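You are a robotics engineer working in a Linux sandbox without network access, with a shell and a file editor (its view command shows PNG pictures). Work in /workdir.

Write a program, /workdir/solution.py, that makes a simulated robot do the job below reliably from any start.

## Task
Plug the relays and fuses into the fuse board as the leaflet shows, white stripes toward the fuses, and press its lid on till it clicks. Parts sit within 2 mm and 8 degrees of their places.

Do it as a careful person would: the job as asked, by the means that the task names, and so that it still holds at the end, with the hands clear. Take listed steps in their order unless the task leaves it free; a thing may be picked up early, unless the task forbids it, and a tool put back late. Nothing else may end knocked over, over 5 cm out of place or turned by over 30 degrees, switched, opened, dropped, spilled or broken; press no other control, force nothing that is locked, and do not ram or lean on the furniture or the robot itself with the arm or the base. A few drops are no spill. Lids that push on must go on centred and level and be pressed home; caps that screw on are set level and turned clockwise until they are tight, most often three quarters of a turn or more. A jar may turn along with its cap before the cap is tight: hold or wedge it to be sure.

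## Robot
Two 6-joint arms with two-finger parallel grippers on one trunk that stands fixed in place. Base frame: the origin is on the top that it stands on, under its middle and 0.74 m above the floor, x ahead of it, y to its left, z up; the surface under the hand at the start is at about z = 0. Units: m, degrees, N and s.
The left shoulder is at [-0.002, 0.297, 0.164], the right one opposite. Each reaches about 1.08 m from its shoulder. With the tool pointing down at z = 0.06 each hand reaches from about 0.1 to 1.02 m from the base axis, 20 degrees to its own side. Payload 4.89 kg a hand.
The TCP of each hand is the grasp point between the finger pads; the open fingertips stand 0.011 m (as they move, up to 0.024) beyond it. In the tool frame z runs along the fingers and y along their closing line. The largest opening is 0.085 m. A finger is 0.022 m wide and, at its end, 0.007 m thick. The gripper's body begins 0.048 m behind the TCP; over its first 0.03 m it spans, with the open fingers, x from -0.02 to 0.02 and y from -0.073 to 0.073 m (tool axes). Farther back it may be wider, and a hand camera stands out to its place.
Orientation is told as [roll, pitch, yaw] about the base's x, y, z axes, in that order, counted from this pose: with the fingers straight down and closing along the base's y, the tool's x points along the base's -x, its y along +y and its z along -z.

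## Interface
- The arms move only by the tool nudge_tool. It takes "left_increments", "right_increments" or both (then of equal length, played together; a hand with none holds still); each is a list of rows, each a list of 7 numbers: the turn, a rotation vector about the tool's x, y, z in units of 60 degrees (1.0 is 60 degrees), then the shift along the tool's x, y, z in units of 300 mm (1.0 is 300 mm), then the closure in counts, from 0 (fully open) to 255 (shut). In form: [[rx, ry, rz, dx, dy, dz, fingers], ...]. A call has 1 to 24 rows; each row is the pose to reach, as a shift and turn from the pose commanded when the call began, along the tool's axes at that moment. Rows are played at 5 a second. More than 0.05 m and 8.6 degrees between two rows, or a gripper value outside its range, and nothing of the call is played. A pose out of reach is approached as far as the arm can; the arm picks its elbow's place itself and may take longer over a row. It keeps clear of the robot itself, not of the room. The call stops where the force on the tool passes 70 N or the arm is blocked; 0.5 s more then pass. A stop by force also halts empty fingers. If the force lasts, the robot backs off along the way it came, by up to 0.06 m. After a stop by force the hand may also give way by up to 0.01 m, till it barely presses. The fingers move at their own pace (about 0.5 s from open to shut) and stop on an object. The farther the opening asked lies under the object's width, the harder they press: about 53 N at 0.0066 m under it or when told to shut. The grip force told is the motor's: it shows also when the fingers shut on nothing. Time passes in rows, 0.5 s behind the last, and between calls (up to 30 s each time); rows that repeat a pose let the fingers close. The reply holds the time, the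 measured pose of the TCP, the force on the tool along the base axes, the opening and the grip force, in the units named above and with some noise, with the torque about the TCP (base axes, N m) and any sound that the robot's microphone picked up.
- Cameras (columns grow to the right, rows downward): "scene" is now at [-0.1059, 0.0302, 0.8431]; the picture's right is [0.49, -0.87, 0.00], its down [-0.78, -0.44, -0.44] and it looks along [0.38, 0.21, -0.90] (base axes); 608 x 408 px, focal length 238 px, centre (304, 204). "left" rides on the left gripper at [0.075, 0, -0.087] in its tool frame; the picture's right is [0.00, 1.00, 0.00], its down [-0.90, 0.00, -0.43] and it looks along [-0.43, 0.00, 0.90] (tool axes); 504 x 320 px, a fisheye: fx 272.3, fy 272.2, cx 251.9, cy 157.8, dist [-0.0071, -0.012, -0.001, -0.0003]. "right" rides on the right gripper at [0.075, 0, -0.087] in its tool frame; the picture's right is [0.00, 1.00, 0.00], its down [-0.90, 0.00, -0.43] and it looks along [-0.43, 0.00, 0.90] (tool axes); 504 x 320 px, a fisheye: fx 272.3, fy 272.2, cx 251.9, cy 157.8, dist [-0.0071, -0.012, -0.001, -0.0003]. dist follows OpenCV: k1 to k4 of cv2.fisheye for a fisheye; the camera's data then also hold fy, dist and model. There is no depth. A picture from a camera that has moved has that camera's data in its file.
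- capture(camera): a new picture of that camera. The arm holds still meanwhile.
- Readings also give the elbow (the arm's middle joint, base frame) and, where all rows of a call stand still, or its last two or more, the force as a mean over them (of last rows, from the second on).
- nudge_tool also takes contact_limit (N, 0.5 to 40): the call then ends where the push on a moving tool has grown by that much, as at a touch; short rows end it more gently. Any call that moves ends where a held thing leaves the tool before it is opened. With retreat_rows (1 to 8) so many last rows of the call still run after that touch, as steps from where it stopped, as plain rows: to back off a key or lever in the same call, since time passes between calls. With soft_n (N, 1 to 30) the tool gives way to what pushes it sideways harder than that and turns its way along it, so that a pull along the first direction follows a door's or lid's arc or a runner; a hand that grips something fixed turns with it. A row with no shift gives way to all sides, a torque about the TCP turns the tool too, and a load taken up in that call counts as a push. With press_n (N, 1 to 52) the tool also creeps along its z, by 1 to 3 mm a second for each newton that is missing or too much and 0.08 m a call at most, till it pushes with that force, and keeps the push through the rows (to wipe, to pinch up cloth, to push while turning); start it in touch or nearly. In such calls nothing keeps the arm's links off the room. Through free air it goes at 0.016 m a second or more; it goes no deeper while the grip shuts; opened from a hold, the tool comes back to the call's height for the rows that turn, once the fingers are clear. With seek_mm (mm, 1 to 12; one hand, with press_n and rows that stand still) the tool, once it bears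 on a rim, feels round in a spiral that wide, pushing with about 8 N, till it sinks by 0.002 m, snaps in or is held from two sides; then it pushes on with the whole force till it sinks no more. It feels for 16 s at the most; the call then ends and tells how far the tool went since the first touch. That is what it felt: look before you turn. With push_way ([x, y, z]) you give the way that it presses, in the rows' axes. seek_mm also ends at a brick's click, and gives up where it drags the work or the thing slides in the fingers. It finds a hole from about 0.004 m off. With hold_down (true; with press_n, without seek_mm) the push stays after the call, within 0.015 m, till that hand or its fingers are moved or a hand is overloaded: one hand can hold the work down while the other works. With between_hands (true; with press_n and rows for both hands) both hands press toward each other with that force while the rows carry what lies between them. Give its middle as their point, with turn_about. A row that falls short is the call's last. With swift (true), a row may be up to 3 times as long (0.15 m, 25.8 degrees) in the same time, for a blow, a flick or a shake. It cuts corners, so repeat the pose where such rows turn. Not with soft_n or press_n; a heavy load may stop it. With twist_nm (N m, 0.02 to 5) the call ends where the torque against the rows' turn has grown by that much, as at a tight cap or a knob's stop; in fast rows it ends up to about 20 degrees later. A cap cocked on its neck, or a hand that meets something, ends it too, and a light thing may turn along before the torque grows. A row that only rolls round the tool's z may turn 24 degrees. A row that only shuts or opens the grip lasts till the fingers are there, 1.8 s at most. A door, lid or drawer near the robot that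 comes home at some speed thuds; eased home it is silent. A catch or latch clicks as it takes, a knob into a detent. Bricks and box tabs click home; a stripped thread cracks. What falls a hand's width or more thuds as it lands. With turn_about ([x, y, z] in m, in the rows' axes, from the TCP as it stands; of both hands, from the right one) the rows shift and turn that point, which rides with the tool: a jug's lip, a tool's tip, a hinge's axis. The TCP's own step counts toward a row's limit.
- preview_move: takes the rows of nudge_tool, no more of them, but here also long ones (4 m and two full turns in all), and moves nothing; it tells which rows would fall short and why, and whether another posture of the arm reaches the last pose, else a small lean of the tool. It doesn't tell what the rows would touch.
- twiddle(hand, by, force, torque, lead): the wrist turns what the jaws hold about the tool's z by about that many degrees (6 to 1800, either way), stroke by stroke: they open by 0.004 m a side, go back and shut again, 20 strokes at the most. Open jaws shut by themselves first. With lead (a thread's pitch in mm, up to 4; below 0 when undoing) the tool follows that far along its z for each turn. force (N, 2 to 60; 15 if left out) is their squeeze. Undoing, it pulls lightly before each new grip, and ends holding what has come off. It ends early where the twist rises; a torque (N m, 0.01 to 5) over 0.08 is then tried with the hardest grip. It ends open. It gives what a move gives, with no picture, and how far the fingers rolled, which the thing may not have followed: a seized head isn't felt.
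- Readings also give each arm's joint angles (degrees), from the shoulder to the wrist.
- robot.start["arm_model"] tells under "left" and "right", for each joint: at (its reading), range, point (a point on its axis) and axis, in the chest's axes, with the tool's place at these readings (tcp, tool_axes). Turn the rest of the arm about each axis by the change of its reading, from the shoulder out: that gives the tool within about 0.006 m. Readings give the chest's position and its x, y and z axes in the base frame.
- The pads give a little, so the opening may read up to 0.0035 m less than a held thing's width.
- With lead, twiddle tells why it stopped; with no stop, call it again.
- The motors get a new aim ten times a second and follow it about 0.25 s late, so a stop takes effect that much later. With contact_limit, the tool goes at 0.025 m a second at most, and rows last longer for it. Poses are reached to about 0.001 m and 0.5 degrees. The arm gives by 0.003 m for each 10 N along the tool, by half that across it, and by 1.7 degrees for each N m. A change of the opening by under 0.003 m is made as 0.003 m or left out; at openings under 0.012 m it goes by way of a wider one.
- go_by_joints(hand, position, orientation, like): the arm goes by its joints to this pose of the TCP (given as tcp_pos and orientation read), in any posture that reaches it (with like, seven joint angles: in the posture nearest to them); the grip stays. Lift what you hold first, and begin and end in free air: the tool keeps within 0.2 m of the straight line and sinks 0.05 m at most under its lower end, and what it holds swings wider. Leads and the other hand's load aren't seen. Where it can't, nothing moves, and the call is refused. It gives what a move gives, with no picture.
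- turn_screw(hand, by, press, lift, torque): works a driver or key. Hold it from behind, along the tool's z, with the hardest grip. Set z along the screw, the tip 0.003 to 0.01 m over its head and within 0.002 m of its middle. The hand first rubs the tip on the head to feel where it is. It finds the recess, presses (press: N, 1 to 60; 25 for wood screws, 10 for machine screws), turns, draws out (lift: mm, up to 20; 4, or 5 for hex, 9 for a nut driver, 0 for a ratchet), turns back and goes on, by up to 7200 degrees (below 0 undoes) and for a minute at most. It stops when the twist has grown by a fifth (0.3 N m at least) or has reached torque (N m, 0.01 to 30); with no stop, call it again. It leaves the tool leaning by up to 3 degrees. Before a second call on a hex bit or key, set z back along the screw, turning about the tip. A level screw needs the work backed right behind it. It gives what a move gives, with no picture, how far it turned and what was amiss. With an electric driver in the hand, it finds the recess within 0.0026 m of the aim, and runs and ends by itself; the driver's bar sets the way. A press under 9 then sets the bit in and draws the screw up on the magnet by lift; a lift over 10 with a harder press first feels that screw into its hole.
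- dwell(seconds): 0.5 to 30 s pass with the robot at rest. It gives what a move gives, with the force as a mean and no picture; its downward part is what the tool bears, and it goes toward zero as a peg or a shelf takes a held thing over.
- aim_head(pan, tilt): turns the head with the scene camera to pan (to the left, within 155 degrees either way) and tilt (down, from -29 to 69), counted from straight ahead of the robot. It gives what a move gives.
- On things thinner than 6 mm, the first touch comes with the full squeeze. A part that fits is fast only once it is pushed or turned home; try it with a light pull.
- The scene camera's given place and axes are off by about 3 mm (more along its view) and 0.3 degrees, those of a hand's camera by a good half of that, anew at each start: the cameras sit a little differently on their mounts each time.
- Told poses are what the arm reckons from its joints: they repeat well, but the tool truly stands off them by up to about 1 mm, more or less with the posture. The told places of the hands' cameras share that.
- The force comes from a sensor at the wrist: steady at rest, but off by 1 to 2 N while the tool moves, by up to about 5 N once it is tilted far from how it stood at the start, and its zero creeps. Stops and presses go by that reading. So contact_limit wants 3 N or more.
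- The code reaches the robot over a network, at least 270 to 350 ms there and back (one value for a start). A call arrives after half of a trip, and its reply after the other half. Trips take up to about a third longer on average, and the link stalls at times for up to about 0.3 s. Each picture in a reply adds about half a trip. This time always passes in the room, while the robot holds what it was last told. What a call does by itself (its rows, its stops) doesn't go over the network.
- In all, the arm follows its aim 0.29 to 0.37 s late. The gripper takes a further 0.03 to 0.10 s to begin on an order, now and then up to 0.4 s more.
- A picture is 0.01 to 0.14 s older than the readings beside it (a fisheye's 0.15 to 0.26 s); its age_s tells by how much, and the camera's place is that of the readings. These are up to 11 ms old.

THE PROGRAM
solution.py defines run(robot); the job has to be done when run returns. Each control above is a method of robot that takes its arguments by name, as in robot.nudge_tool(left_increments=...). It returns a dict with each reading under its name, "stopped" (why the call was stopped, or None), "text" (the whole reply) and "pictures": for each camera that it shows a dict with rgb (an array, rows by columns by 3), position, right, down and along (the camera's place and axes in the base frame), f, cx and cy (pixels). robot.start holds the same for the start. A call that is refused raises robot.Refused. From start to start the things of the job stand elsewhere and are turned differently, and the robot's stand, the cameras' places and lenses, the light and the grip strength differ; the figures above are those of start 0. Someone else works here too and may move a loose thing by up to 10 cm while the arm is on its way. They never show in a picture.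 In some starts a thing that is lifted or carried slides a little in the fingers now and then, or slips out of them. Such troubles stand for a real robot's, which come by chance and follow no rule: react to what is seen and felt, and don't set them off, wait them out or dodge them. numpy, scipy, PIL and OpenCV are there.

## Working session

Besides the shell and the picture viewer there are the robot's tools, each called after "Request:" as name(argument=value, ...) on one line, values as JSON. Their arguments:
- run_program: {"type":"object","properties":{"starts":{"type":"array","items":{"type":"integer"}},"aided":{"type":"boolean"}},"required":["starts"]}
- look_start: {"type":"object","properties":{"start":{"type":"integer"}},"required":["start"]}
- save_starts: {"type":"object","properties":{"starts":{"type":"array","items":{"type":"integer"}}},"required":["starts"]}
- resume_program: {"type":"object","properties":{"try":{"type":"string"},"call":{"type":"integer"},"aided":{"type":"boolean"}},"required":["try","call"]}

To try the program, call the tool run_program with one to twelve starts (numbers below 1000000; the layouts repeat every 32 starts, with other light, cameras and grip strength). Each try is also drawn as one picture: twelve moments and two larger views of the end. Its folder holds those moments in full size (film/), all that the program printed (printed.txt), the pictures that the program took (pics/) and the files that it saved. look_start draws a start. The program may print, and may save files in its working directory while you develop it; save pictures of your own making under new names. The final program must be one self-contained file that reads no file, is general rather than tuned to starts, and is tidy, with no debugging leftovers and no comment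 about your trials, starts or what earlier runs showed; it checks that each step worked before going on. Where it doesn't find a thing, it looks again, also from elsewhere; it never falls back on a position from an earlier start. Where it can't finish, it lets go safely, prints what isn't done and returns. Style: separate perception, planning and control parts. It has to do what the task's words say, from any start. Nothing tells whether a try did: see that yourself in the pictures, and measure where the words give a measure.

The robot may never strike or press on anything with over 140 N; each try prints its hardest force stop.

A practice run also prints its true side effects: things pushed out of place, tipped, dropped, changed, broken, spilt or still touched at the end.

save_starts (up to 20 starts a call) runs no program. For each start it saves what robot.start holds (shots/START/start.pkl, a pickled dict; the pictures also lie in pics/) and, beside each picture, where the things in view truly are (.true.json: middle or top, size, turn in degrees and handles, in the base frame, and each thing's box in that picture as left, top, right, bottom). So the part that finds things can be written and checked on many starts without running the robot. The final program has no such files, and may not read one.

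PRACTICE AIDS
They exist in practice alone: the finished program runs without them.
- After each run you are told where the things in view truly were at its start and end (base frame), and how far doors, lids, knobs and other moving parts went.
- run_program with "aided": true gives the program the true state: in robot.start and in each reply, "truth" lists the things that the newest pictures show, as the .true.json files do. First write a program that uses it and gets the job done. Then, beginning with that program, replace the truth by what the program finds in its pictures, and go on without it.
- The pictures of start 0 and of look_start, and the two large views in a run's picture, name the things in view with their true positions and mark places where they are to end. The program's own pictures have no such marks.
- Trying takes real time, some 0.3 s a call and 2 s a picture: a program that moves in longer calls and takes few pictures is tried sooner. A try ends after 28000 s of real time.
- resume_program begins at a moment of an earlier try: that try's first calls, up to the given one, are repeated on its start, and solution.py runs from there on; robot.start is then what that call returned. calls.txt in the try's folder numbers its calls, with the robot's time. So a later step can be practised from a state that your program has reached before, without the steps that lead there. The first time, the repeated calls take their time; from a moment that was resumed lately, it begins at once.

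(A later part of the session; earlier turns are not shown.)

```bash
cd /workdir; cat src/30_fit.py src/35_scene.py
```

```text
# ----------------------------------------------------------------------------
# Perception: pictures, and fitting the edges of a model to them
# ----------------------------------------------------------------------------

WORK_AREA = Box(np.eye(4), np.array([-0.06, -0.42, 0]), np.array([0.56, 0.42, 0]))


class View:
    """One picture, with its camera's lens and pose."""

    def __init__(self, picture, pose=None, screens=()):
        self.rgb = picture["rgb"].astype(np.float32)
        axes = Rotation.from_matrix(np.column_stack([picture["right"], picture["down"], picture["along"]]))
        self.pose = pose_of(picture["position"], axes.as_matrix()) if pose is None else pose
        self.focal = np.array([picture["f"], picture.get("fy", picture["f"])])
        self.centre = np.array([picture["cx"], picture["cy"]])
        self.bend = np.r_[picture["dist"][::-1], 1.0] if picture.get("model") == "fisheye" else None
        self.screens = list(screens)
        self.tones = self.balanced()

    def balanced(self):
        """The picture's colours as shares of the bench's, which is the palest large thing in the work area."""
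        image = cv2.GaussianBlur(self.rgb, (0, 0), 0.7) + 2
        pixels = grid_of((4, 4), np.subtract(image.shape[1::-1], 5), 4)
        points = self.on_level(pixels, 0.0)
        bench = self.in_sight(points) & (WORK_AREA.distance(points) < MM)
        colours = self.sample(pixels[bench if bench.sum() > 200 else slice(None)][None], image)[0]
        darkest = colours.min(1)
        return image / np.median(colours[darkest >= np.median(darkest)], 0)

    def lens(self, points):
        """Pixels of points that are given in the camera's axes."""
        if self.bend is None:
            return self.centre + self.focal * points[..., :2] / np.maximum(points[..., 2:], 1e-6)
        radius = np.maximum(np.linalg.norm(points[..., :2], axis=-1, keepdims=True), 1e-9)
        angle = np.arctan2(radius, points[..., 2:])
        return self.centre + self.focal * points[..., :2] * angle * np.polyval(self.bend, angle ** 2) / radius

    def pixels(self, points):
        return self.lens(carry(inverse(self.pose), points))

    def rays(self, pixels):
        flat = (np.asarray(pixels, float) - self.centre) / self.focal
        depth = np.ones_like(flat[..., :1])
        if self.bend is not None:
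            bent = np.maximum(np.linalg.norm(flat, axis=-1, keepdims=True), 1e-9)
            angle = bent
            for _ in range(6):
                angle = bent / np.polyval(self.bend, angle ** 2)
            flat, depth = flat * np.sin(angle) / bent, np.cos(angle)
        return unit(np.concatenate([flat, depth], -1)) @ self.pose[:3, :3].T

    def on_level(self, pixels, height):
        """Where the rays of these pixels meet the level plane at this height."""
        rays, eye = self.rays(pixels), self.pose[:3, 3]
        return eye + rays * (height - eye[2]) / np.minimum(rays[..., 2:], -1e-3)

    def inside(self, pixels, margin=2):
        size = np.array(self.rgb.shape[1::-1])
        return np.all((pixels >= margin) & (pixels <= size - 1 - margin), axis=-1)

    def sample(self, pixels, image=None):
        image = self.rgb if image is None else image
        maps = pixels.reshape(len(pixels), -1, 2).astype(np.float32)
        values = cv2.remap(image, maps, None, cv2.INTER_CUBIC, borderMode=cv2.BORDER_REPLICATE)
        return values.reshape(pixels.shape[:-1] + image.shape[2:])

    def in_sight(self, points):
        """Which points lie in the picture and behind none of its screens."""
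        free = self.inside(self.pixels(points))
        for box in self.screens:
            free &= ~box.hides(self.pose[:3, 3], points)
        return free

    def window(self, size):
        """A square of as many pixels as this length covers on the bench below the camera."""
        return np.ones((2 * round(size * self.focal[0] / self.pose[2, 3] / 2) + 1,) * 2)

    def behind(self, boxes):
        """The same view, in which these boxes also hide what lies behind them."""
        view = copy.copy(self)
        view.screens = self.screens + list(boxes)
        return view

    def narrowed(self, box):
        """The same view, with only those screens that hide something in this box."""
        view, points = copy.copy(self), box.points(0.006)
        view.screens = [screen for screen in self.screens if screen.hides(self.pose[:3, 3], points).any()]
        return view


@dataclass
class Edges:
    """Points along a model's edges. Brightness, where known, rises along `brighter`."""
    point: np.ndarray
    along: np.ndarray
    brighter: np.ndarray

    def __add__(self, other):
        return Edges(*(np.vstack(pair) for pair in zip(vars(self).values(), vars(other).values())))

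    def where(self, keep):
        return Edges(self.point[keep], self.along[keep], self.brighter[keep])

    def at(self, pose):
        return Edges(carry(pose, self.point), self.along @ pose[:3, :3].T, self.brighter @ pose[:3, :3].T)


NO_EDGES = Edges(*np.zeros((3, 0, 3)))


def line_edges(a, b, pitch, spare, brighter=(0, 0, 0)):
    """Edge points from a to b, leaving out `spare` at both ends."""
    a, b = np.asarray(a, float), np.asarray(b, float)
    length = np.linalg.norm(b - a)
    count = max(1, round((length - 2 * spare) / pitch))
    steps = spare + (length - 2 * spare) * (np.arange(count) + 0.5) / count
    along = np.tile((b - a) / length, (count, 1))
    return Edges(a + steps[:, None] * along, along, np.tile(np.asarray(brighter, float), (count, 1)))


def patch_edges(x, y, length, width, shade, z=0.0, pitch=1.5 * MM):
    """The outline of a level rectangle that is brighter (shade 1) or darker (-1) than its surround."""
    edges, middle = NO_EDGES, np.array([x, y, z])
    half_x, half_y = np.array([length / 2, 0, 0]), np.array([0, width / 2, 0])
    for out, side in ((half_x, half_y), (-half_x, half_y), (half_y, half_x), (-half_y, half_x)):
        edges += line_edges(middle + out - side, middle + out + side, pitch, 0.7 * MM, -shade * unit(out))
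    return edges


@dataclass
class Matches:
    """Model points, and the lines in the picture on which they were found."""
    point: np.ndarray
    pixel: np.ndarray
    normal: np.ndarray
    weight: np.ndarray


def normals_of(view, edges):
    """The way across each edge in the picture, and whether it gets brighter (1) or darker (-1) that way."""
    pixel = view.pixels(edges.point)
    normal = unit(view.pixels(edges.point + MM * edges.along) - pixel)[:, ::-1] * [1, -1]
    return normal, np.sign(np.round(((view.pixels(edges.point + MM * edges.brighter) - pixel) * normal).sum(1), 6))


def match_edges(view, edges, pose, reach):
    """Seeks each edge point across its edge, up to `reach` pixels from where the pose puts it."""
    edges = edges.where(view.in_sight(carry(pose, edges.point)))
    if not len(edges.point):
        return Matches(edges.point, np.zeros((0, 2)), np.zeros((0, 2)), np.zeros(0))
    pixel = view.pixels(carry(pose, edges.point))
    normal, sign = normals_of(view, edges.at(pose))
    tangent = normal[:, ::-1] * [1, -1]
    offsets = np.arange(-reach - 2.5, reach + 2.6, 0.5)
    across = pixel[:, None] + offsets[:, None] * normal[:, None]
    profile = sum(view.sample(across + k * tangent[:, None]) for k in (-1, 0, 1)) / 3
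    slope = ndimage.gaussian_filter1d(profile, 1.2, axis=1, order=1)[:, 4:-4] * 2
    offsets = offsets[4:-4]
    strength = np.where(sign[:, None] == 0, np.sqrt((slope ** 2).mean(2)), sign[:, None] * slope[..., 1:].mean(2))
    peak = (strength[:, 1:-1] >= strength[:, :-2]) & (strength[:, 1:-1] > strength[:, 2:])
    score = peak * np.sqrt(np.maximum(strength[:, 1:-1], 0)) * np.exp(-0.7 * (offsets[1:-1] / reach) ** 2)
    rows, best = np.arange(len(pixel)), score.argmax(1) + 1
    before, top, after = (strength[rows, best + k] for k in (-1, 0, 1))
    found = offsets[best] + 0.25 * np.clip((before - after) / np.minimum(before - 2 * top + after, -1e-6), -1, 1)
    weight = (score.max(1) > 0) * top ** 2 / (top ** 2 + 4.0 ** 2)
    return Matches(edges.point, pixel + found[:, None] * normal, normal, weight)


@dataclass
class Fit:
    step: np.ndarray
    support: float
    pose: np.ndarray = None


def fit_step(views, model, seen_as, spread, reaches):
    """Finds the step, of about this spread, that best lays a model's edges on those in the views.

    model(eye) gives the edges that show from that point of the model's frame, and seen_as(step)
    the model's pose in each view's camera. Support is the share of the edges that was found.
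    """
    spread, step = np.asarray(spread, float), np.zeros(len(spread))

    def misses(step):
        return np.concatenate([((view.lens(carry(pose, m.point)) - m.pixel) * m.normal).sum(1)
                               for view, pose, m in zip(views, seen_as(step), matches)])

    for reach in reaches:
        matches = [match_edges(view, model(inverse(pose)[:3, 3]), view.pose @ pose, reach)
                   for view, pose in zip(views, seen_as(step))]
        weight = np.concatenate([m.weight for m in matches])
        for tolerance in (reach, reach / 2, reach / 4, reach / 4):
            miss = misses(step)
            slopes = np.column_stack([(misses(step + 0.01 * row) - miss) / 0.01 for row in np.diag(spread)])
            weighted = slopes.T * weight / (1 + (miss / tolerance) ** 2) ** 2
            stiffness = weighted @ slopes + np.eye(len(step))
            step = step - spread * np.linalg.solve(stiffness, weighted @ miss + step / spread)
    found = (np.abs(misses(step)) < 0.8) & (weight > 0.2)
    return Fit(step, found.sum() / max(len(found), 1))


def fit_pose(views, model, pose, spread, reaches=(5, 3, 2, 1.5)):
    """Refines the pose of a thing that stood still while the views were taken."""
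    fit = fit_step(views, model, lambda step: [inverse(view.pose) @ pose @ stepped(step) for view in views],
                   spread, reaches)
    fit.pose = pose @ stepped(fit.step)
    return fit


def level_spread(shift, turn, up=UP):
    """The spread of a step that keeps a thing level and at its height. `up` is given in the thing's axes."""
    upward = nearest_axis(up) != 0
    return np.r_[np.where(upward, 0.01 * MM, shift), np.where(upward, turn, 0.01)]


# ----------------------------------------------------------------------------
# Perception: colours, and where the large things stand in a view of the whole bench
# ----------------------------------------------------------------------------

def evened(view):
    """The view's tones with the slow changes of the light across the bench taken out."""
    light = cv2.morphologyEx(cv2.medianBlur(view.tones.mean(2), 5), cv2.MORPH_CLOSE, view.window(0.18))
    return view.tones / cv2.GaussianBlur(np.maximum(light, 0.6) / 1.03, (0, 0), 15)[..., None]


def likeness(tones, name):
    """How well each tone has this colour, from 0 to 1."""
    hsv = cv2.cvtColor(np.maximum(tones, 1e-3).astype(np.float32), cv2.COLOR_RGB2HSV)
    hsv[..., 0] = (hsv[..., 0] + 60) % 360 - 60
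    low, high = np.array(COLOURS[name], np.float32).T
    return np.clip(0.5 + np.minimum(hsv - low, high - hsv) / np.float32([6, 0.1, 0.12]), 0, 1).prod(-1)


def top_points(shape, pitch):
    """Points on a shape's top, a little inside its outline."""
    return grid_of(shape.low + [pitch / 4, pitch / 4, shape.height], shape.high - [pitch / 4, pitch / 4, 0], pitch)


def loop_points(corners, pitch):
    return np.vstack([line_edges(a, b, pitch, 0).point for a, b in zip(corners, np.roll(corners, -1, 0))])


def ring_points(shape, gap):
    """Points around a shape, at half its height."""
    corners = corners_of(shape.low[:2] - gap, shape.high[:2] + gap)[[0, 1, 3, 2]]
    return loop_points(np.c_[corners, np.full(4, shape.height / 2)], 0.02)


class Sighting(NamedTuple):
    pose: np.ndarray = None
    score: float = 0.0


def sweep(view, probes, turn, taken=()):
    """The pose on the bench at which all the probes read high, if there is one.

    A probe is an image and the points of the thing at which it is read. Yaws up to `turn` are
    tried, and places near the poses in `taken` are left out.
    """
    def best_of(places, yaws):
        readings = [[view.sample(view.pixels(places[:, None] + carry(turned(z=yaw), points)), image).mean(1)
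                     for image, points in probes] for yaw in yaws]
        scores = np.maximum(readings, 0).prod(1) ** (1 / len(probes))
        row, column = np.unravel_index(scores.argmax(), scores.shape)
        return places[column], yaws[row], scores.max()

    rows, columns = np.indices(view.rgb.shape[:2])
    shown = view.in_sight(view.on_level(np.dstack([columns, rows]), 0.0))
    probes = [(image * shown, points) for image, points in probes]
    places = away_from([pose for pose in taken if pose is not None], WORK_AREA.points(0.015), 0.09)
    place, yaw, _ = best_of(places, np.arange(-turn, turn + 1, 9.0))
    near = np.array([0.016, 0.016, 0])
    place, yaw, score = best_of(grid_of(place - near, place + near, 0.002), yaw + np.arange(-12, 12.1, 1.5))
    trace("sweep", score)
    return Sighting(level_pose(*place, yaw), score) if score > 0.6 else Sighting()


def find_box(view, inside, shape, turn, taken, marks=(), flange=0.0, support=0.6):
    """Sights a box on the bench whose pixels are those of the image `inside`.

    Marks are further probes, and `support` is the share of its outline that has to show.
    """
    inside = cv2.GaussianBlur(inside, (0, 0), 2)
    around = ring_points(shape, np.array([0.008 + shape.height / 6, 0.008 + flange]))
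    pose, score = sweep(view, [(inside, top_points(shape, 0.024)), (1 - inside, around), *marks], turn, taken)
    if pose is None:
        return Sighting()
    fit = fit_pose([view], outline_model(shape, 0.006), pose, level_spread(0.003, 3), (3, 2, 1.5))
    trace("box", fit.support)
    return Sighting(fit.pose, score) if fit.support >= support else Sighting()


def find_blocks(view, tones, taken):
    """The poses of the two blocks. They look alike, so each is sought first once and the better pair is kept."""
    wood = cv2.morphologyEx(np.clip((tones[..., 0] - tones[..., 2]) / 0.25, 0, 1), cv2.MORPH_CLOSE, view.window(0.035))
    pairs = []
    for first, second in itertools.permutations(BLOCKS):
        one = find_box(view, wood, first.shape, 90, taken)
        pairs.append({first: one, second: find_box(view, wood, second.shape, 90, [*taken, one.pose])})
    best = max(pairs, key=lambda pair: sum(sighting.score for sighting in pair.values()))
    return {block: sighting.pose for block, sighting in best.items()}


def find_leaflet(view, tones):
    """The leaflet's pose, or None. Its paper is a little warmer than the bench."""
    warmth = tones[..., 0] - tones[..., 2]
    paper = np.clip((warmth - 0.015) / 0.05, 0, 1) * (warmth < 0.25)
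    middle = LEAFLET_FACE.mean(0)
    margin, around = (loop_points(middle + scale * (LEAFLET_FACE - middle), 0.04) for scale in (0.95, 1.05))
    return sweep(view, [(paper, margin), (1 - paper, around)], 45).pose


def find_wall(view, tones):
    """The pose of the bench's end on the right, where a wall may stand."""
    points = grid_of((0.28, -0.7, 0), (0.5, -0.4, 0), 0.005)
    seen = view.sample(view.pixels(points)[None], tones)[0]
    pale = seen.min(1) > 0.7 * seen.max(1)
    return shifted(y=-0.4 - 0.3 * pale.mean())


def find_board(view, tones, taken):
    """The board's pose, or None. It is dark, with white labels all over its top."""
    unlabelled = cv2.morphologyEx(tones.max(2), cv2.MORPH_OPEN, view.window(0.021))
    labels = np.clip(cv2.dilate(tones.min(2) - unlabelled, view.window(0.035)) / 0.2, 0, 1)
    return find_box(view, np.clip((0.66 - unlabelled) / 0.12, 0, 1), BOARD, 45, taken,
                    marks=[(labels, top_points(BOARD, 0.03))], flange=BOARD_FLANGE, support=0).pose


def find_lid(view, tones, taken):
    dark = likeness(tones, "handle")
    handle = (dark + cv2.dilate(dark, view.window(0.014))) / 2, top_points(HANDLE, 0.01) + 0.9 * LID.height * UP
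    return find_box(view, likeness(tones, "lid"), LID, 90, taken, marks=[handle]).pose


def find_things(view, bases, board, wide):
    """The poses of the large things that show; of the leaflet and the wall only in a wide view.

    Nothing stands on the arms' bases. The board is bolted down, so its pose is given once it is known.
    """
    tones = evened(view)
    board = find_board(view, tones, bases) if board is None else board
    taken = [*bases, board]
    things = {BOARD: board, LID: find_lid(view, tones, taken), **find_blocks(view, tones, taken)}
    if wide:
        things |= {LEAFLET: find_leaflet(view, tones), WALL: find_wall(view, tones)}
    return {thing: pose for thing, pose in things.items() if pose is not None}
```

```bash
cd /workdir; cat src/40_models.py src/45_strays.py
```

```text
# ----------------------------------------------------------------------------
# Perception: edge models of the things, and measuring them with a hand camera
# ----------------------------------------------------------------------------

NO_SHIFT = np.zeros((1, 3))


def box_edges(shape, eye, pitch, dark=False):
    """The edges of a rounded box that show from the eye. A dark box is darker than what is behind it."""
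    middle, core = (shape.low + shape.high) / 2, (shape.high - shape.low) / 2 - shape.rounding
    edges = NO_EDGES
    for axis in range(3):
        along = np.eye(3)[axis] * core
        for signs in itertools.product((-1, 1), repeat=2):
            out = np.insert(signs, axis, 0)
            beyond = np.delete(out * (eye - middle) - core, axis)
            facing = beyond > shape.rounding
            if facing.any():
                normal = out * np.insert(unit(np.ones(2) if facing.all() else np.abs(beyond[::-1])), axis, 0)
                line = middle + out * core + shape.rounding * normal
                edges += line_edges(line - along, line + along, pitch, 0.7 * MM, normal * (dark and not facing.all()))
    return edges


def outline_model(shape, pitch=0.004):
    def model(eye):
        edges = box_edges(shape, eye, pitch, dark=True)
        return edges.where(edges.brighter.any(1))
    return model


def part_model(shape):
    stripe = patch_edges(*STRIPE, 1, shape.height) if shape.keyed else NO_EDGES
    return lambda eye: box_edges(shape, eye, 1.5 * MM) + stripe.where(np.full(len(stripe.point), eye[2] > 0.04))


def handle_model(eye):
    return outline_model(HANDLE, 1.5 * MM)(eye - LID.height * UP).at(shifted(z=LID.height))


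def lid_model(eye):
    return handle_model(eye) + outline_model(LID, 0.005)(eye)


def model_of(part):
    return lid_model if part.shape == LID else part_model(part.shape)


def board_marks():
    """The slots and white bars on the board's top."""
    slots_and_bar = ((8, 0, 2.3, 7.8, -1), (0, 8.4, 7.8, 2.3, -1), (0, -8.4, 7.8, 2.3, -1), (-8.3, 0, 7.8, 2.3, -1),
                     (-15.85, 0, 2.3, 23.5, 1))
    marks = [(socket.x + x * MM, socket.y + y * MM, length * MM, width * MM, shade)
             for socket in RELAY_SOCKETS for x, y, length, width, shade in slots_and_bar]
    marks += [(socket.x, socket.y, socket.shape.length - 3.2 * MM, 2.3 * MM, -1) for socket in FUSE_SOCKETS]
    return sum((patch_edges(*mark) for mark in marks), NO_EDGES)


def mean_in_sight(view, points, values):
    """For each row of points, the mean of the values at those that show; NaN where too few do."""
    seen = view.in_sight(points)
    return np.where(seen.sum(-1) >= 6, (values * seen).sum(-1) / np.maximum(seen.sum(-1), 1), np.nan)


def mean_of_views(scores):
    """The mean of the views' scores, over the views that have one."""
    return np.nansum(scores, 0) / np.maximum(np.isfinite(scores).sum(0), 1)


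def sharpness(view, model, pose, shifts=NO_SHIFT):
    """For each shift of the model from this pose, how much of its edges lies on edges in the picture."""
    edges = model(carry(inverse(pose), view.pose[:3, 3])).at(pose)
    normal, sign = normals_of(view, edges)
    points = shifts[:, None] + edges.point
    pixels = view.pixels(points)
    rise = view.sample(pixels + normal, view.tones) - view.sample(pixels - normal, view.tones)
    strength = np.where(sign == 0, np.sqrt((rise ** 2).mean(-1)), np.maximum(sign * rise.mean(-1), 0))
    return mean_in_sight(view, points, strength / (strength + 0.06))


def fit_outline(views, model, pose):
    """Fits a large level thing whose place is known to a centimetre or two."""
    rough = fit_pose(views, model, pose, level_spread(0.01, 3), (20, 12))
    return fit_pose(views, model, rough.pose, level_spread(0.01, 3), (6, 3, 2))


def handle_contrast(views, poses):
    """For each of these poses of the lid's handle, how much darker it shows there than the lid around it."""
    probes = HANDLE.box(np.eye(4)).grown(-2 * MM).points(0.02), ring_points(HANDLE, 0.009) * [1, 1, 0]
    inside, around = (probe @ poses[:, :3, :3].swapaxes(1, 2) + poses[:, None, :3, 3] for probe in probes)
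    contrast = np.zeros(len(poses))
    for view in views:
        light = np.log(view.tones.max(2) + 0.05)
        dark, pale = (np.percentile(view.sample(view.pixels(points), light), share, axis=1)
                      for points, share in ((inside, 70), (around, 30)))
        contrast += (pale - dark) * view.in_sight(inside.mean(1))
    return contrast


def fit_fallen_lid(views, guesses):
    """Fits a lid that lies tilted on something, near one of these poses on the bench.

    Its handle is sought first, and the outline is then fitted from several rolls about the handle.
    """
    random, best = np.random.default_rng(0), shifted(z=LID.height + 0.025) @ np.array(guesses)
    for spread in ([0.03, 0.03, 0.018, 10, 10, 12], [0.005, 0.01, 0.003, 5, 5, 4]):
        steps = np.array([stepped(step) for step in random.normal(0, spread, (30000 // len(best), 6))])
        poses = (best[:, None] @ steps).reshape(-1, 4, 4)
        best = poses[handle_contrast(views, poses).argsort()[-100:]]
    starts = [handle @ turned(y=roll) @ shifted(z=-LID.height)
              for handle, roll in zip(best[::-2], itertools.cycle((0, 15, -15, 30, -30)))]
    fits = [fit_pose(views, lid_model, pose, [0.01] * 3 + [6] * 3, (16, 12, 8, 5, 3, 2)) for pose in starts]
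    trace("fallen", np.sort([fit.support for fit in fits])[::-3])
    return max(fits, key=lambda fit: fit.support)


def calibrate(views, board):
    """Fits the board and the hand camera's true mounting at once, from views at several turns of the hand.

    Gives the pose of the board's top, the camera's correction, and the share of the marks found.
    """
    def fit_from(top):
        def seen_as(step):
            return [inverse(view.pose @ stepped(step[6:])) @ top @ stepped(step[:6]) for view in views]

        board_spread, camera_spread = [5 * MM, 5 * MM, 0.01 * MM, 0.2, 0.2, 2], [2 * MM] * 3 + [0.3] * 3
        fit = fit_step(views, lambda eye: marks, seen_as, board_spread + camera_spread, (9, 6, 4, 3, 2, 1.5))
        trace("calibrate", fit.step * np.tile([1e3, 1e3, 1e3, 1, 1, 1], 2), fit.support)
        return top @ stepped(fit.step[:6]), stepped(fit.step[6:]), fit.support

    marks, rough = board_marks(), fit_outline(views, outline_model(BOARD), board).pose
    guesses = [board] + [rough @ shifted(x * MM, y * MM) for x, y in ((0, 0), (4, 0), (-4, 0), (0, 4), (0, -4))]
    return max((fit_from(guess @ shifted(z=BOARD.height)) for guess in guesses), key=lambda fit: fit[2])


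def presence(view, part, shifts=NO_SHIFT):
    """For each shift of the part, how well its colour fills its outline in the picture and ends there."""
    outline = outline_model(part.shape, 3 * MM)(carry(inverse(part.pose), view.pose[:3, 3]))
    inside = part.box().grown(-1.2 * MM).points(part.shape.height / 4)
    around = carry(part.pose, outline.point + 2.5 * MM * outline.brighter)
    filled, spilled = (mean_in_sight(view, points, likeness(view.sample(view.pixels(points), view.tones), part.colour))
                       for points in (shifts[:, None] + inside, shifts[:, None] + around))
    return filled - 0.7 * spilled


def filling(views, part, shifts=NO_SHIFT):
    return mean_of_views([presence(view, part, shifts) for view in views])


def agreement(views, part, shifts=NO_SHIFT):
    """For each shift of the part, how well the views that show it agree with it, from 0 to about 1."""
    edges = mean_of_views([sharpness(view, model_of(part), part.pose, shifts) for view in views])
    return edges if part.shape == LID else (edges + filling(views, part, shifts)) / 2


def facing_by_stripe(views, pose):
    """A standing relay's pose, turned by as many quarters as puts its white stripe where it shows."""
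    x, y, length, width = STRIPE
    middle, core = np.array([x, y, RELAY.height]), np.array([length / 5, width / 2.5, 0])
    stripe = grid_of(middle - core, middle + core, MM)

    def whiteness(pose):
        points = carry(pose, stripe)
        return sum(np.percentile(view.sample(view.pixels(points)[None]).min(-1), 15) for view in views)

    return max((pose @ turned(z=quarter) for quarter in (0, 90, 180, 270)), key=whiteness)


def read_pockets(views, block, pose):
    """For each pocket of the block at this pose, the part that stands in it, or None."""
    parts = [[Part(socket.shape, socket.colour, pose @ shifted(*pocket, block.shape.height))
              for socket in block.sockets] for pocket in block.pockets]
    scores = np.array([[np.nanmax([0] + [presence(view, part)[0] for view in views]) for part in row] for row in parts])
    found = [parts[row][column] if scores[row, column] > 0.3 else None
             for row, column in zip(*linear_sum_assignment(-scores))]
    trace("scores", scores[linear_sum_assignment(-scores)])
    for part in found:
        if part is not None and part.shape.keyed:
            showing = [view for view in views if view.in_sight(part.pose[None, :3, 3])[0]]
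            part.pose = facing_by_stripe(showing, part.pose)
    return found


def measure(views, part, reach, rise=0.0):
    """The exact pose of a part that stands level, up to `reach` beside its pose and `rise` above it; or None."""
    shifts = grid_of((-reach, -reach, 0), (reach, reach, rise), MM)
    pose = shifted(*shifts[agreement(views, part, shifts).argmax()]) @ part.pose
    fit = fit_pose(views, model_of(part), pose, level_spread(MM, 2, pose[2, :3]), (3, 2, 1.5))
    score = agreement(views, replace(part, pose=fit.pose))[0]
    trace("measure", part.colour, step_between(part.pose, fit.pose) * [1e3, 1e3, 1e3, 1, 1, 1], fit.support, score)
    return fit.pose if fit.support + score > (1.0 if part.shape.keyed else 0.85) else None


def slide_of(view, part):
    """How far a held part has slid down from where it should be."""
    slides = np.arange(-3, 15, 0.5) * MM
    scores = agreement([view], part, -slides[:, None] * UP)
    slide = slides[scores.argmax()]
    trace("slide", slide * 1e3, scores.max())
    return slide if abs(slide) > 1.6 * MM else 0.0

# ----------------------------------------------------------------------------
# Perception: a relay or fuse that has fallen
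# ----------------------------------------------------------------------------

RESTS = [*(turned(x=x) for x in (0, 25, -25, 65, 90)), *(turned(y=y) for y in (25, -25, 90)),
         *(turned(x=90) @ turned(z=z) for z in (30, 60))]


def spot_patches(views, shape, colour, bases):
    """Points clear of the arms' bases at which the views agree on a patch of this colour; the likeliest first."""
    area = away_from(bases, WORK_AREA.points(0.005), 0.125)
    rows = np.array([area + z * MM * UP for z in (4, 14, 23, 32, 44, 56)])
    total, shown = np.zeros((2, *rows.shape[:2]))
    for view in views:
        size = shape.height * view.focal[0] / view.pose[2, 3]
        like = cv2.morphologyEx(likeness(view.tones, colour), cv2.MORPH_CLOSE, view.window(0.008))
        patch = cv2.GaussianBlur(like, (0, 0), size / 4) - cv2.GaussianBlur(like, (0, 0), size)
        seen = view.in_sight(rows)
        total += seen * view.sample(view.pixels(rows), patch)
        shown += seen
    points, scores = rows.reshape(-1, 3), (total / (shown + 1.5)).ravel()
    for _ in range(10):
        point = points[scores.argmax()]
        if scores.max() > 0.06:
            yield point
        scores[np.linalg.norm(points[:, :2] - point[:2], axis=1) < 0.025] = 0


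def views_onto(views, colour, point):
    """The views in which this colour shows at this point."""
    near = Box(shifted(*point), np.zeros(3), np.zeros(3))
    probe = near.grown(4 * MM).points(4 * MM)[None]
    return [view.narrowed(near.grown(0.03)) for view in views
            if mean_in_sight(view, probe, likeness(view.sample(view.pixels(probe), view.tones), colour))[0] > 0.15]


def refit(views, part, spread, reaches=(3, 2, 1.5)):
    """Sights a part near its pose."""
    fit = fit_pose(views, part_model(part.shape), part.pose, spread, reaches)
    return Sighting(fit.pose, fit.support + agreement(views, replace(part, pose=fit.pose))[0])


def fit_body(views, shape, colour, point, reach, boxes):
    """Sights a part's body that lies somehow within reach of this point, outside the boxes.

    A relay's stripe counts only where it faces up.
    """
    views = views_onto(views, colour, point)

    def best_guess(point, rests, yaws, reach, judge):
        guesses = [Part(shape if rest[2, 2] > 0.8 else replace(shape, keyed=False), colour,
                        level_pose(*point, yaw) @ rest @ shifted(*-shape.middle)) for rest in rests for yaw in yaws]
        shifts = grid_of([-reach] * 3, [reach] * 3, 5 * MM)
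        scores = np.array([judge(views, guess, shifts) for guess in guesses])
        best = guesses[scores.max(1).argmax()]
        return replace(best, pose=shifted(*shifts[scores.max(0).argmax()]) @ best.pose)

    def is_free(fit):
        return all(box.distance(carry(fit.pose, shape.middle)) > shape.width / 2 - 5 * MM for box in boxes)

    if len(views) < 2:
        return Sighting()
    point = best_guess(point, [turned(), turned(x=90)], range(0, 180, 30), reach, filling).middle
    guesses = (best_guess(point, [rest], range(0, 360, 15), 3 * MM, agreement) for rest in RESTS)
    fits = (refit(views, guess, [3 * MM] * 3 + [10] * 3, (8, 5, 3, 2, 1.5)) for guess in guesses)
    return max(filter(is_free, fits), key=lambda fit: fit.score, default=Sighting())


def mark_edges(shape):
    """The outlines of a part's blades and of its stripe."""
    edges = patch_edges(*STRIPE, 1, shape.height) if shape.keyed else NO_EDGES
    for x, y, length, width in BLADES[shape]:
        rim = [(x + side * length / 2, y + side * width / 2, -down * shape.pins)
               for side, down in ((-1, 0), (-1, 1), (1, 1), (1, 0))]
        edges = sum((line_edges(a, b, MM, 0.7 * MM) for a, b in zip(rim, rim[1:])), edges)
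    return edges


def facing_by_marks(views, shape, pose):
    """Of the poses in which a part's body looks as in this one, that in which its blades and stripe show.

    A fuse can't stand on its blades.
    """
    marks, views = mark_edges(shape), [view.behind([shape.box(pose).grown(-1.2 * MM)]) for view in views]
    poses = [pose @ pose_of(shape.middle - axes @ shape.middle, axes)
             for axes in Rotation.create_group("O" if shape.keyed else "D2").as_matrix()]
    return max((pose for pose in poses if shape.keyed or pose[2, 2] < 0.9),
               key=lambda pose: mean_of_views([sharpness(view, lambda eye: marks, pose) for view in views])[0])


def laid_level(part, boxes):
    """The part turned onto its lowest face, and set on the bench or the box under it if that is near."""
    up, middle = part.pose[2, :3], shifted(*part.shape.middle)
    turn = Rotation.align_vectors(up, nearest_axis(up))[0]
    part = replace(part, pose=part.pose @ middle @ pose_of(axes=turn.as_matrix()) @ inverse(middle))
    tops = [carry(box.pose, box.high)[2] for box in boxes if box.hides(part.middle, part.middle * [1, 1, 0])]
    drop = part.foot - max(tops, default=0.0)
    return replace(part, pose=shifted(z=-drop) @ part.pose) if abs(drop) < 5 * MM else part


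def fit_stray(views, body, boxes):
    """The part whose bare body lies so among the boxes. It lies level unless the views speak against that."""
    views = views_onto(views, body.colour, body.middle) or views
    part = replace(body, pose=facing_by_marks(views, body.shape, body.pose))
    free = refit(views, part, [MM] * 3 + [3] * 3)
    part = laid_level(replace(part, pose=free.pose), boxes)
    level = refit(views, part, level_spread(MM, 2, part.pose[2, :3]))
    trace("free, level", free.score, level.score)
    return replace(part, pose=level.pose if level.score > free.score - 0.2 else free.pose)
```

```bash
cd /workdir; cat src/50_plan.py src/60_arm.py
```

```text
# ----------------------------------------------------------------------------
# Planning: the arm's kinematics, clearances, routes and grips
# ----------------------------------------------------------------------------

READY = np.array([50.0, 0, 100, 100, 90, 50])
CRUISE = 0.085
SIDES = (turned(x=90), turned(x=-90), turned(y=90), turned(y=-90))
ACROSS = [turned(z=quarter) for quarter in (0, 90, 180, 270)] + [turned(y=90), turned(y=-90)]
MAST_FOOT = Box(np.eye(4), np.array([-0.05, -0.03, 0]), np.array([0.08, 0.03, 0.115]))
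MAST_DISC = Box(np.eye(4), np.array([-0.048, -0.048, 0]), np.array([0.048, 0.048, 0.04]))


class Chain:
    """One arm's six joints, as the robot describes them."""

    def __init__(self, start, side):
        model = {key: np.array(value, float) for key, value in start["arm_model"][side].items()}
        chest = pose_of(start["chest position"], np.transpose(start["chest axes"]))
        self.used = model["axis"].any(1)
        self.zero, self.range = model["at"][self.used], model["range"][self.used]
        self.points = carry(chest, model["point"][self.used])
        self.axes = unit(model["axis"][self.used] @ chest[:3, :3].T)
        self.home = chest @ pose_of(model["tcp"], Rotation.from_matrix(model["tool_axes"].T).as_matrix())

    def links(self, angles):
        """The tool's pose, and a point on each joint's axis and its direction."""
        motion, points, axes = np.eye(4), [], []
        for point, axis, angle in zip(self.points, self.axes, angles - self.zero):
            points.append(carry(motion, point))
            axes.append(motion[:3, :3] @ axis)
            motion = motion @ shifted(*point) @ turned(*axis * angle) @ shifted(*-point)
        return motion @ self.home, np.array(points), np.array(axes)

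    def solve(self, pose, angles=READY):
        """The angles that give this pose with the elbow up and the wrist high and unflipped, or None."""
        for _ in range(40):
            tool, points, axes = self.links(angles)
            miss = np.r_[pose[:3, 3] - tool[:3, 3], cv2.Rodrigues(pose[:3, :3] @ tool[:3, :3].T)[0].ravel()]
            if np.abs(miss).max() < 1e-4:
                angles = np.r_[angles[:5], (angles[5] + 180) % 360 - 180]
                within = np.all((angles > self.range[:, 0] + 4) & (angles < self.range[:, 1] - 4))
                return angles if within and 15 < angles[4] < 165 and points[3, 2] > 0.14 else None
            slopes = np.vstack([np.cross(axes, tool[:3, 3] - points).T, axes.T])
            change = np.degrees(np.linalg.solve(slopes.T @ slopes + 1e-5 * np.eye(6), slopes.T @ miss))
            angles = angles + change * min(1, 20 / np.abs(change).max())
        return None

    def path(self, start, end, fineness=1):
        """Angles on the way from start to end, near enough to each other for a row each."""
        count = 1
        while True:
            steps = np.linspace(start, end, count + 1)
            poses = [self.links(angles)[0] for angles in steps]
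            if all(rows_between(a, b, fineness) == 1 for a, b in zip(poses, poses[1:])):
                return list(steps[1:])
            count += 1 + count // 4

    def spheres(self, angles):
        """Middles and radii of spheres that hold the arm's links, the hand's body and its camera."""
        tool, (_, shoulder, elbow, wrist, bend, flange), _ = self.links(angles)
        across = unit(bend - wrist)
        limbs = [(shoulder, elbow + 0.13 * across, 0.06), (elbow + 0.13 * across, elbow, 0.06), (elbow, wrist, 0.045),
                 (wrist - 0.015 * across, bend, 0.043), (bend, flange, 0.043),
                 (flange, carry(tool, (0, 0, -0.115)), 0.042),
                 (carry(tool, (0.03, 0, -0.12)), carry(tool, (0.075, 0, -0.1)), 0.027)]
        return (np.vstack([np.linspace(a, b, 8) for a, b, _ in limbs]), np.repeat([r for _, _, r in limbs], 8))


def rows_between(a, b, fineness=1):
    distance, angle = gap_between(a, b)
    return max(1, math.ceil(fineness * max(distance / 0.045, angle / 8)))


def straight(start, end, count):
    """Poses on the straight line from start to end."""
    step = step_between(start, end)
    return [start @ stepped(step * share) for share in np.arange(1, count + 1) / count]


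def hand_points(opening, load=None):
    """Points that fill the fingers and the part they hold, in the tool's axes."""
    points = [box.points(0.006 if index < 4 else 0.016) for index, box in enumerate(finger_boxes(opening))]
    if load is not None:
        points.append(load.bounds().points(0.015))
    return np.vstack(points)


def clearances(chain, angles, hand, obstacles):
    """How far the arm at these angles, with these points of its hand, keeps off the bench and each box."""
    points, radii = chain.spheres(angles)
    points = np.vstack([points, carry(chain.links(angles)[0], hand)])
    radii = np.r_[radii, np.zeros(len(hand))]
    return np.array([(points[:, 2] - radii).min()] + [(box.distance(points) - radii).min() for box in obstacles])


def is_clear(chain, angles, hand, obstacles, least=0.0):
    return angles is not None and (clearances(chain, angles, hand, obstacles) > least).all()


def robot_boxes(base):
    """Boxes round the mast and round the parked arm, which stands opposite this base."""
    return [Box(np.eye(4), np.array([-0.1, -0.03, 0]), np.array([0, 0.03, 0.25])),
            Box(shifted(base[0], -base[1]), np.array([-0.26, -0.1, 0]), np.array([0.06, 0.1, 0.35]))]


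def lifted(pose, hand):
    """The pose, raised till the hand and its load are above all that lies on the bench."""
    return shifted(z=max(0, CRUISE - carry(pose, hand)[:, 2].min())) @ pose


def detours(start, end, rise):
    """Poses above the middle of the bench by way of which to go from start to end, the shortest way first."""
    height = max(start[2, 3], end[2, 3]) + rise
    places = grid_of((0.1, -0.18, height), (0.28, 0.24, height), 0.06)
    lengths = np.linalg.norm(places - start[:3, 3], axis=1) + np.linalg.norm(places - end[:3, 3], axis=1)
    turns = [straight(start, end, 2)[0], end, start]
    return [pose_of(place, turn[:3, :3]) for place in places[lengths.argsort()[:16]] for turn in turns]


def routes(chain, start, goal, hand, obstacles):
    """Clear paths of poses from start to goal: up, across and down; the direct one, then ever higher detours."""
    above = lifted(start, hand), lifted(goal, hand)
    ends = [chain.solve(pose) for pose in (start, *above, goal)]
    if any(angles is None for angles in ends):
        return
    least = np.minimum(clearances(chain, ends[0], hand, obstacles) - 2 * MM, 0)

    def along(stops, fineness=1):
        return [angles for a, b in zip(stops, stops[1:]) if np.abs(a - b).max() > 0.05
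                for angles in chain.path(a, b, fineness)]

    def passes(stops):
        return all(is_clear(chain, angles, hand, obstacles, least) for angles in stops) and all(
            is_clear(chain, angles, hand, obstacles, least) for angles in along(stops, 2))

    if not (passes(ends[:2]) and passes(ends[2:])):
        return
    for rise in (None, 0.0, 0.07, 0.16):
        ways = [[]] if rise is None else ([chain.solve(pose)] for pose in detours(*above, rise))
        way = next((way for way in ways if passes([ends[1], *way, ends[2]])), None)
        if way is not None:
            yield [chain.links(angles)[0] for angles in along(ends[:2] + way + ends[2:])][:-1] + [goal]


def above(part):
    """The part's pose, shifted along its most upright axis till fingers that held it would be clear of it."""
    up = nearest_axis(part.pose[2, :3])
    return part.pose @ shifted(*up * (part.grip.span(up) + 0.006))


def hovering(part):
    """The part just before it comes down where it is."""
    return replace(part, pose=shifted(z=2 * MM) @ part.pose)


def hold_on(shape, lean, side):
    """The tool's pose on a part: across its x, leaning about it, with the camera on the one side."""
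    floor = {RELAY: 8 * MM, LARGE_FUSE: 5 * MM, SMALL_FUSE: 2.5 * MM, HANDLE: 3 * MM}[shape]
    aside = np.clip(lean / 30, -1, 1) * max(0, 8 * MM - shape.width / 2)
    tool = (shifted(z=(floor + shape.height) / 2) @ turned(x=lean) @ shifted(y=aside)
            @ turned(z=90 * side) @ pose_of(axes=FINGERS_DOWN))
    lowest = carry(tool, [(x, 0, fingertip(shape.length)) for x in (-0.011, 0.011)])[:, 2].min()
    return tool @ shifted(z=(floor - lowest) / tool[2, 2])


def holds_on(part, base):
    """Ways to hold a standing part, the best first: upright, with the camera toward the arm's base."""
    seat = shifted(z=LID.height) if part.shape == LID else np.eye(4)
    near = -1 if carry(inverse(part.pose), base)[1] > 0 else 1
    ways = sorted(itertools.product((0, 8, -8, 16, -16, 24, -24, 32, -32), (near, -near)),
                  key=lambda way: abs(way[0]) + 28 * (way[1] != near))
    return [seat @ hold_on(part.grip, lean, side) for lean, side in ways]


def holds_between(part, attitude):
    """Ways to hold a fallen part, both as it lies and in this attitude: the plain ones first, by their lean.

    The fingers keep off what it lies on. In the new attitude they may come down just before the part does.
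    """
    shape, ups = part.shape, np.array([part.pose[2, :3], attitude[2, :3]])
    floors = (corners_of(shape.low, shape.high) @ ups.T).min(0) + [0.5 * MM, -1.5 * MM]
    body, holds = grid_of(shape.low, shape.high, 2 * MM), []
    for across, lean in itertools.product(ACROSS, range(-180, 180, 15)):
        tool = shifted(*shape.middle) @ across @ turned(x=lean) @ turned(z=90) @ pose_of(axes=FINGERS_DOWN)
        tool, width = shifted(z=-shape.pins / 2 * abs(tool[2, 1])) @ tool, part.width_in(tool)
        if (ups @ tool[:3, 2]).max() > -0.45 or np.abs(ups @ tool[:3, 1]).max() > 0.5:
            continue
        for offset in ((0, 0, 5), (8, 0, 5), (-8, 0, 5), (0, 0, -5.5)):
            pads = Box(tool @ shifted(*np.array(offset) * MM), (-0.011, -width / 2, -0.038), (0.011, width / 2, 0))
            for up, floor in zip(ups, floors):
                pads = pads.at(shifted(*up * max(0, floor - (pads.points(1.0) @ up).min())))
            if (pads.distance(body) <= 0).mean() > 0.18:
                unusual = (offset != (0, 0, 5)) + abs(tool[2, 1])
                holds.append((unusual + (ups @ tool[:3, 2]).max(), pads.pose @ shifted(z=-fingertip(width))))
    return [hold for _, hold in sorted(holds, key=lambda rated: rated[0])]


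def resting(shape, attitude):
    """The pose in which a part rests on the origin in this attitude."""
    pose = attitude @ shifted(*-shape.middle)
    return shifted(z=-Part(shape, "", pose).foot) @ pose


def view_pose(point, yaw, distance, lean=0.0):
    """The tool's pose from which its camera sees this point well, from about this far under the TCP."""
    return shifted(*point) @ turned(z=yaw) @ pose_of(axes=FINGERS_DOWN) @ turned(y=lean) @ shifted(-0.015, 0, -distance)


def views_of(point, yaws, distance):
    """Poses from which to look at a point, the best first."""
    return [view_pose(point, yaw, distance + extra, lean)
            for extra in (0, 0.04) for lean in (0, 15, -15, 28, -28) for yaw in yaws]


class World:
    """What is known to stand where."""

    def __init__(self):
        self.poses = {}
        self.loose = []
        self.seated = []

    def pose_of(self, thing):
        if thing not in self.poses:
            raise Trouble("it is nowhere to be seen")
        return self.poses[thing]

    def seat(self, part):
        """Notes that the part is home."""
        if part.shape == LID:
            self.poses[LID] = part.pose
        else:
            self.seated.append(part)

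    def free_places(self, bases):
        """Level poses, away from the arms' bases, at which there is room to set a part down; the roomiest first."""
        boxes = self.obstacles() + [BOARD.box(self.pose_of(BOARD)).grown(0.03)]
        spots = [*grid_of((0.06, -0.28, 0), (0.34, 0.28, 0), 0.07),
                 *(carry(self.poses[block], block.shape.height * UP) for block in BLOCKS if block in self.poses)]
        patch = grid_of((-0.03, -0.03, 0.003), (0.03, 0.03, 0.003), 0.01)
        spots = [spot for spot in spots if all(box.distance(spot + patch).min() > 0 for box in boxes)]
        spots += list(carry(self.pose_of(LID), [(0, y, LID.height) for y in (-0.07, 0.07)]))
        spots = sorted(away_from(bases, np.array(spots), 0.19),
                       key=lambda spot: -min(box.distance(spot + 0.06 * UP) for box in boxes))
        return [level_pose(*spot, yaw) for spot in spots[:8] for yaw in range(0, 360, 45)]

    def screens(self, but=None):
        """Boxes round the relays and fuses."""
        return [part.box().grown(MM) for part in self.loose + self.seated if part is not but]

    def obstacles(self, but=None):
        """Boxes round all that the arm has to keep off, but for one part. The lid is handled above the low things."""
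        def placed(boxes):
            return [box.at(self.poses[thing]) for thing in boxes if thing in self.poses for box in boxes[thing]]

        here, slope = np.eye(4), LEAFLET_FACE[3] - LEAFLET_FACE[0]
        face = shifted(LEAFLET_FACE[0, 0]) @ turned(y=np.degrees(np.arctan2(slope[0], slope[2])))
        tall = placed({WALL: [Box(here, (-2, -1, -1), (2, 0.005, 2))],
                       LEAFLET: [Box(face, (0, -0.21, 0), (0.1, 0.21, np.linalg.norm(slope))).grown(0.015)]})
        low = placed({BOARD: [BOARD.box(here), *BOARD_FITTINGS], **{block: [block.shape.box(here)] for block in BLOCKS},
                      LID: [LID.box(here).grown((0.004, 0.004, 0)), HANDLE.box(shifted(z=LID.height)).grown(0.006)]})
        if but is not None and but.shape == LID:
            return [MAST_FOOT, *tall]
        return [MAST_FOOT, MAST_DISC, *tall, *low, *self.screens(but)]

    def solids(self):
        """Boxes that hide what lies behind them."""
        return [box.grown(-MM) for box in self.obstacles()]

# ----------------------------------------------------------------------------
# Control: one arm
# ----------------------------------------------------------------------------

WIDE_OPEN = 0.085
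GIVE = 0.37 * MM  # of the arm, for each newton along the tool
FOLDED = np.array([50.0, 0, 25, 25, 90, 50])
PARKED = np.array([90.0, 0, 25, 25, 90, 90])


class Arm:
    """Moves one arm, and keeps what is known of it: its readings, its aim, its load and its camera."""

    def __init__(self, robot, side):
        self.robot, self.side = robot, side
        self.chain = Chain(robot.start, side)
        self.base = self.chain.points[0]
        self.inward = 90 if side == "right" else -90
        self.read(robot.start)
        self.aim, self.closure = self.pose, 0.0
        self.load, self.origin, self.clicked = None, None, False
        self.mount = inverse(self.pose) @ View(robot.start["pictures"][side]).pose
        self.board = None

    def read(self, reply):
        turn = Rotation.from_euler("xyz", reply[self.side + "_orientation"], degrees=True)
        self.pose = pose_of(reply[self.side + "_tcp_pos"], turn.as_matrix() @ FINGERS_DOWN)
        self.angles = np.array(reply[self.side + "_joint angles"])[self.chain.used]
        self.force = np.array(reply.get(self.side + "_mean force", reply[self.side + "_wrist_force"]))
        self.opening = reply[self.side + "_gripper_width"]

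    @property
    def height(self):
        return self.pose[2, 3]

    def rows(self, poses):
        """The rows for these poses. Turns are counted on past a half turn."""
        steps = [np.zeros(6)]
        for pose in poses:
            step = step_between(self.aim, pose)
            other = np.r_[step[:3], step[3:] - 360 * unit(step[3:])]
            steps.append(min(step, other, key=lambda step: np.linalg.norm(step - steps[-1])))
        return {self.side + "_increments": [[*map(float, np.r_[step[3:] / 60, step[:3] / 0.3]), self.closure]
                                            for step in steps[1:]]}

    def play(self, poses, **options):
        """Plays one call's rows and gives the reply."""
        reply = self.robot.nudge_tool(**self.rows(poses), **options)
        self.read(reply)
        self.clicked |= any(line.startswith("heard") and ("snap" in line or "click" in line)
                            for line in reply["text"].splitlines())
        self.aim = self.pose if reply["stopped"] or "press_n" in options else poses[-1]
        return reply

    def follow(self, poses, **options):
        """Goes along the poses through free air and comes to rest."""
        poses = poses + poses[-1:] * 2
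        for first in range(0, len(poses), 24):
            stopped = self.play(poses[first:first + 24], **options)["stopped"]
            distance, angle = gap_between(self.aim, self.pose)
            if stopped or distance > 0.006 or angle > 2:
                self.aim = self.pose
                raise Trouble(stopped) if stopped else FellShort(f"the {self.side} arm fell short")
        self.aim = self.aim @ stepped(0.3 * step_between(self.aim, self.pose))

    def slide(self, goal, pace=0.045, **options):
        """Goes straight to the goal, by at most `pace` a row."""
        count = max(rows_between(self.aim, goal), math.ceil(gap_between(self.aim, goal)[0] / pace))
        self.follow(straight(self.aim, goal, count), **options)

    def rise(self, height, pace=0.045):
        self.slide(shifted(z=height) @ self.aim, pace)

    def settle(self, goal, **options):
        """Goes to the goal and takes out what is left of the miss across."""
        self.slide(goal, **options)
        for _ in range(2):
            miss = goal[:3, 3] - self.pose[:3, 3]
            trace("settle", miss * 1e3)
            if np.abs(miss[:2]).max() < 0.65 * MM:
                break
            self.play([shifted(*0.7 * miss[:2]) @ self.aim] * 2)

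    def swing(self, *stops):
        """Goes through these joint angles."""
        start = self.chain.solve(self.aim, self.angles)
        stops = [self.angles if start is None else start, *stops]
        self.follow([self.chain.links(angles)[0] for a, b in zip(stops, stops[1:]) for angles in self.chain.path(a, b)])

    def reaches(self, poses):
        """Whether the robot expects to get along these poses without meeting itself."""
        some = poses[::-1][::math.ceil(len(poses) / 24)][::-1]
        try:
            return "every row is in reach" in self.robot.preview_move(**self.rows(some))["text"]
        except self.robot.Refused:
            return False

    def set_opening(self, opening):
        closure = float(np.clip(255 * (1 - opening / WIDE_OPEN), 0, 255))
        if closure != self.closure:
            self.closure = closure
            self.play([self.aim] * 3)

    def holds(self):
        return self.closure == 255 and self.opening > 0.003

    def look(self):
        """A picture from the hand's camera, in which the fingers screen what is behind them."""
        picture = self.robot.capture(camera=self.side)["pictures"][self.side]
        return View(picture, self.pose @ self.mount,
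                    [box.grown(MM).at(self.pose) for box in finger_boxes(self.opening)])

    def stow(self):
        """Folds the arm away over the things on the bench. One that points outward is first turned straight ahead."""
        self.rise(max(0, 0.42 - self.aim[2, 3]))
        turn = max(self.angles[0], 0)
        self.swing(np.r_[turn, self.angles[1:5], turn], np.r_[turn, FOLDED[1:5], turn], PARKED)

    def push(self, height, force=0.0):
        """Bears down so as to press with this force if the tool comes to a stop at this height."""
        below = shifted(z=height - force * GIVE - self.aim[2, 3]) @ self.aim
        self.play(straight(self.aim, below, math.ceil(gap_between(self.aim, below)[0] / 0.002 + 1e-6)) + [below] * 2)
        trace("push", round(force), round((self.height - height) * 1e3, 1), self.force, self.clicked)

    def alight(self, goal):
        """Comes down to the goal, at which the fingers or the load may just touch what is under them."""
        self.settle(shifted(z=0.003) @ goal, pace=0.008)
        self.push(goal[2, 3], 2)
        self.ease()

    def lower(self):
        """Goes down till the load bears on something."""
        if self.force[2] < 4:
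            self.play(straight(self.aim, shifted(z=-min(self.height, 0.4)) @ self.aim, 12), contact_limit=4)
        self.ease()

    def seek(self, force):
        """Feels round for the hole on whose rim the load bears, and pushes it in."""
        self.ease()
        self.play([self.aim] * 2, press_n=force, seek_mm=4, push_way=list(map(float, -UP @ self.aim[:3, :3])))
        trace("seek", self.pose[:3, 3] * 1e3, self.force, self.clicked)

    def ease(self):
        """Takes the push off."""
        self.play([shifted(z=self.height - self.aim[2, 3]) @ self.aim] * 3)

    def stands_pull(self):
        """Whether the load stays put under a light pull."""
        height = self.height
        self.push(height, -5)
        fast = self.height - height < 0.8 * MM
        self.ease()
        return fast
```

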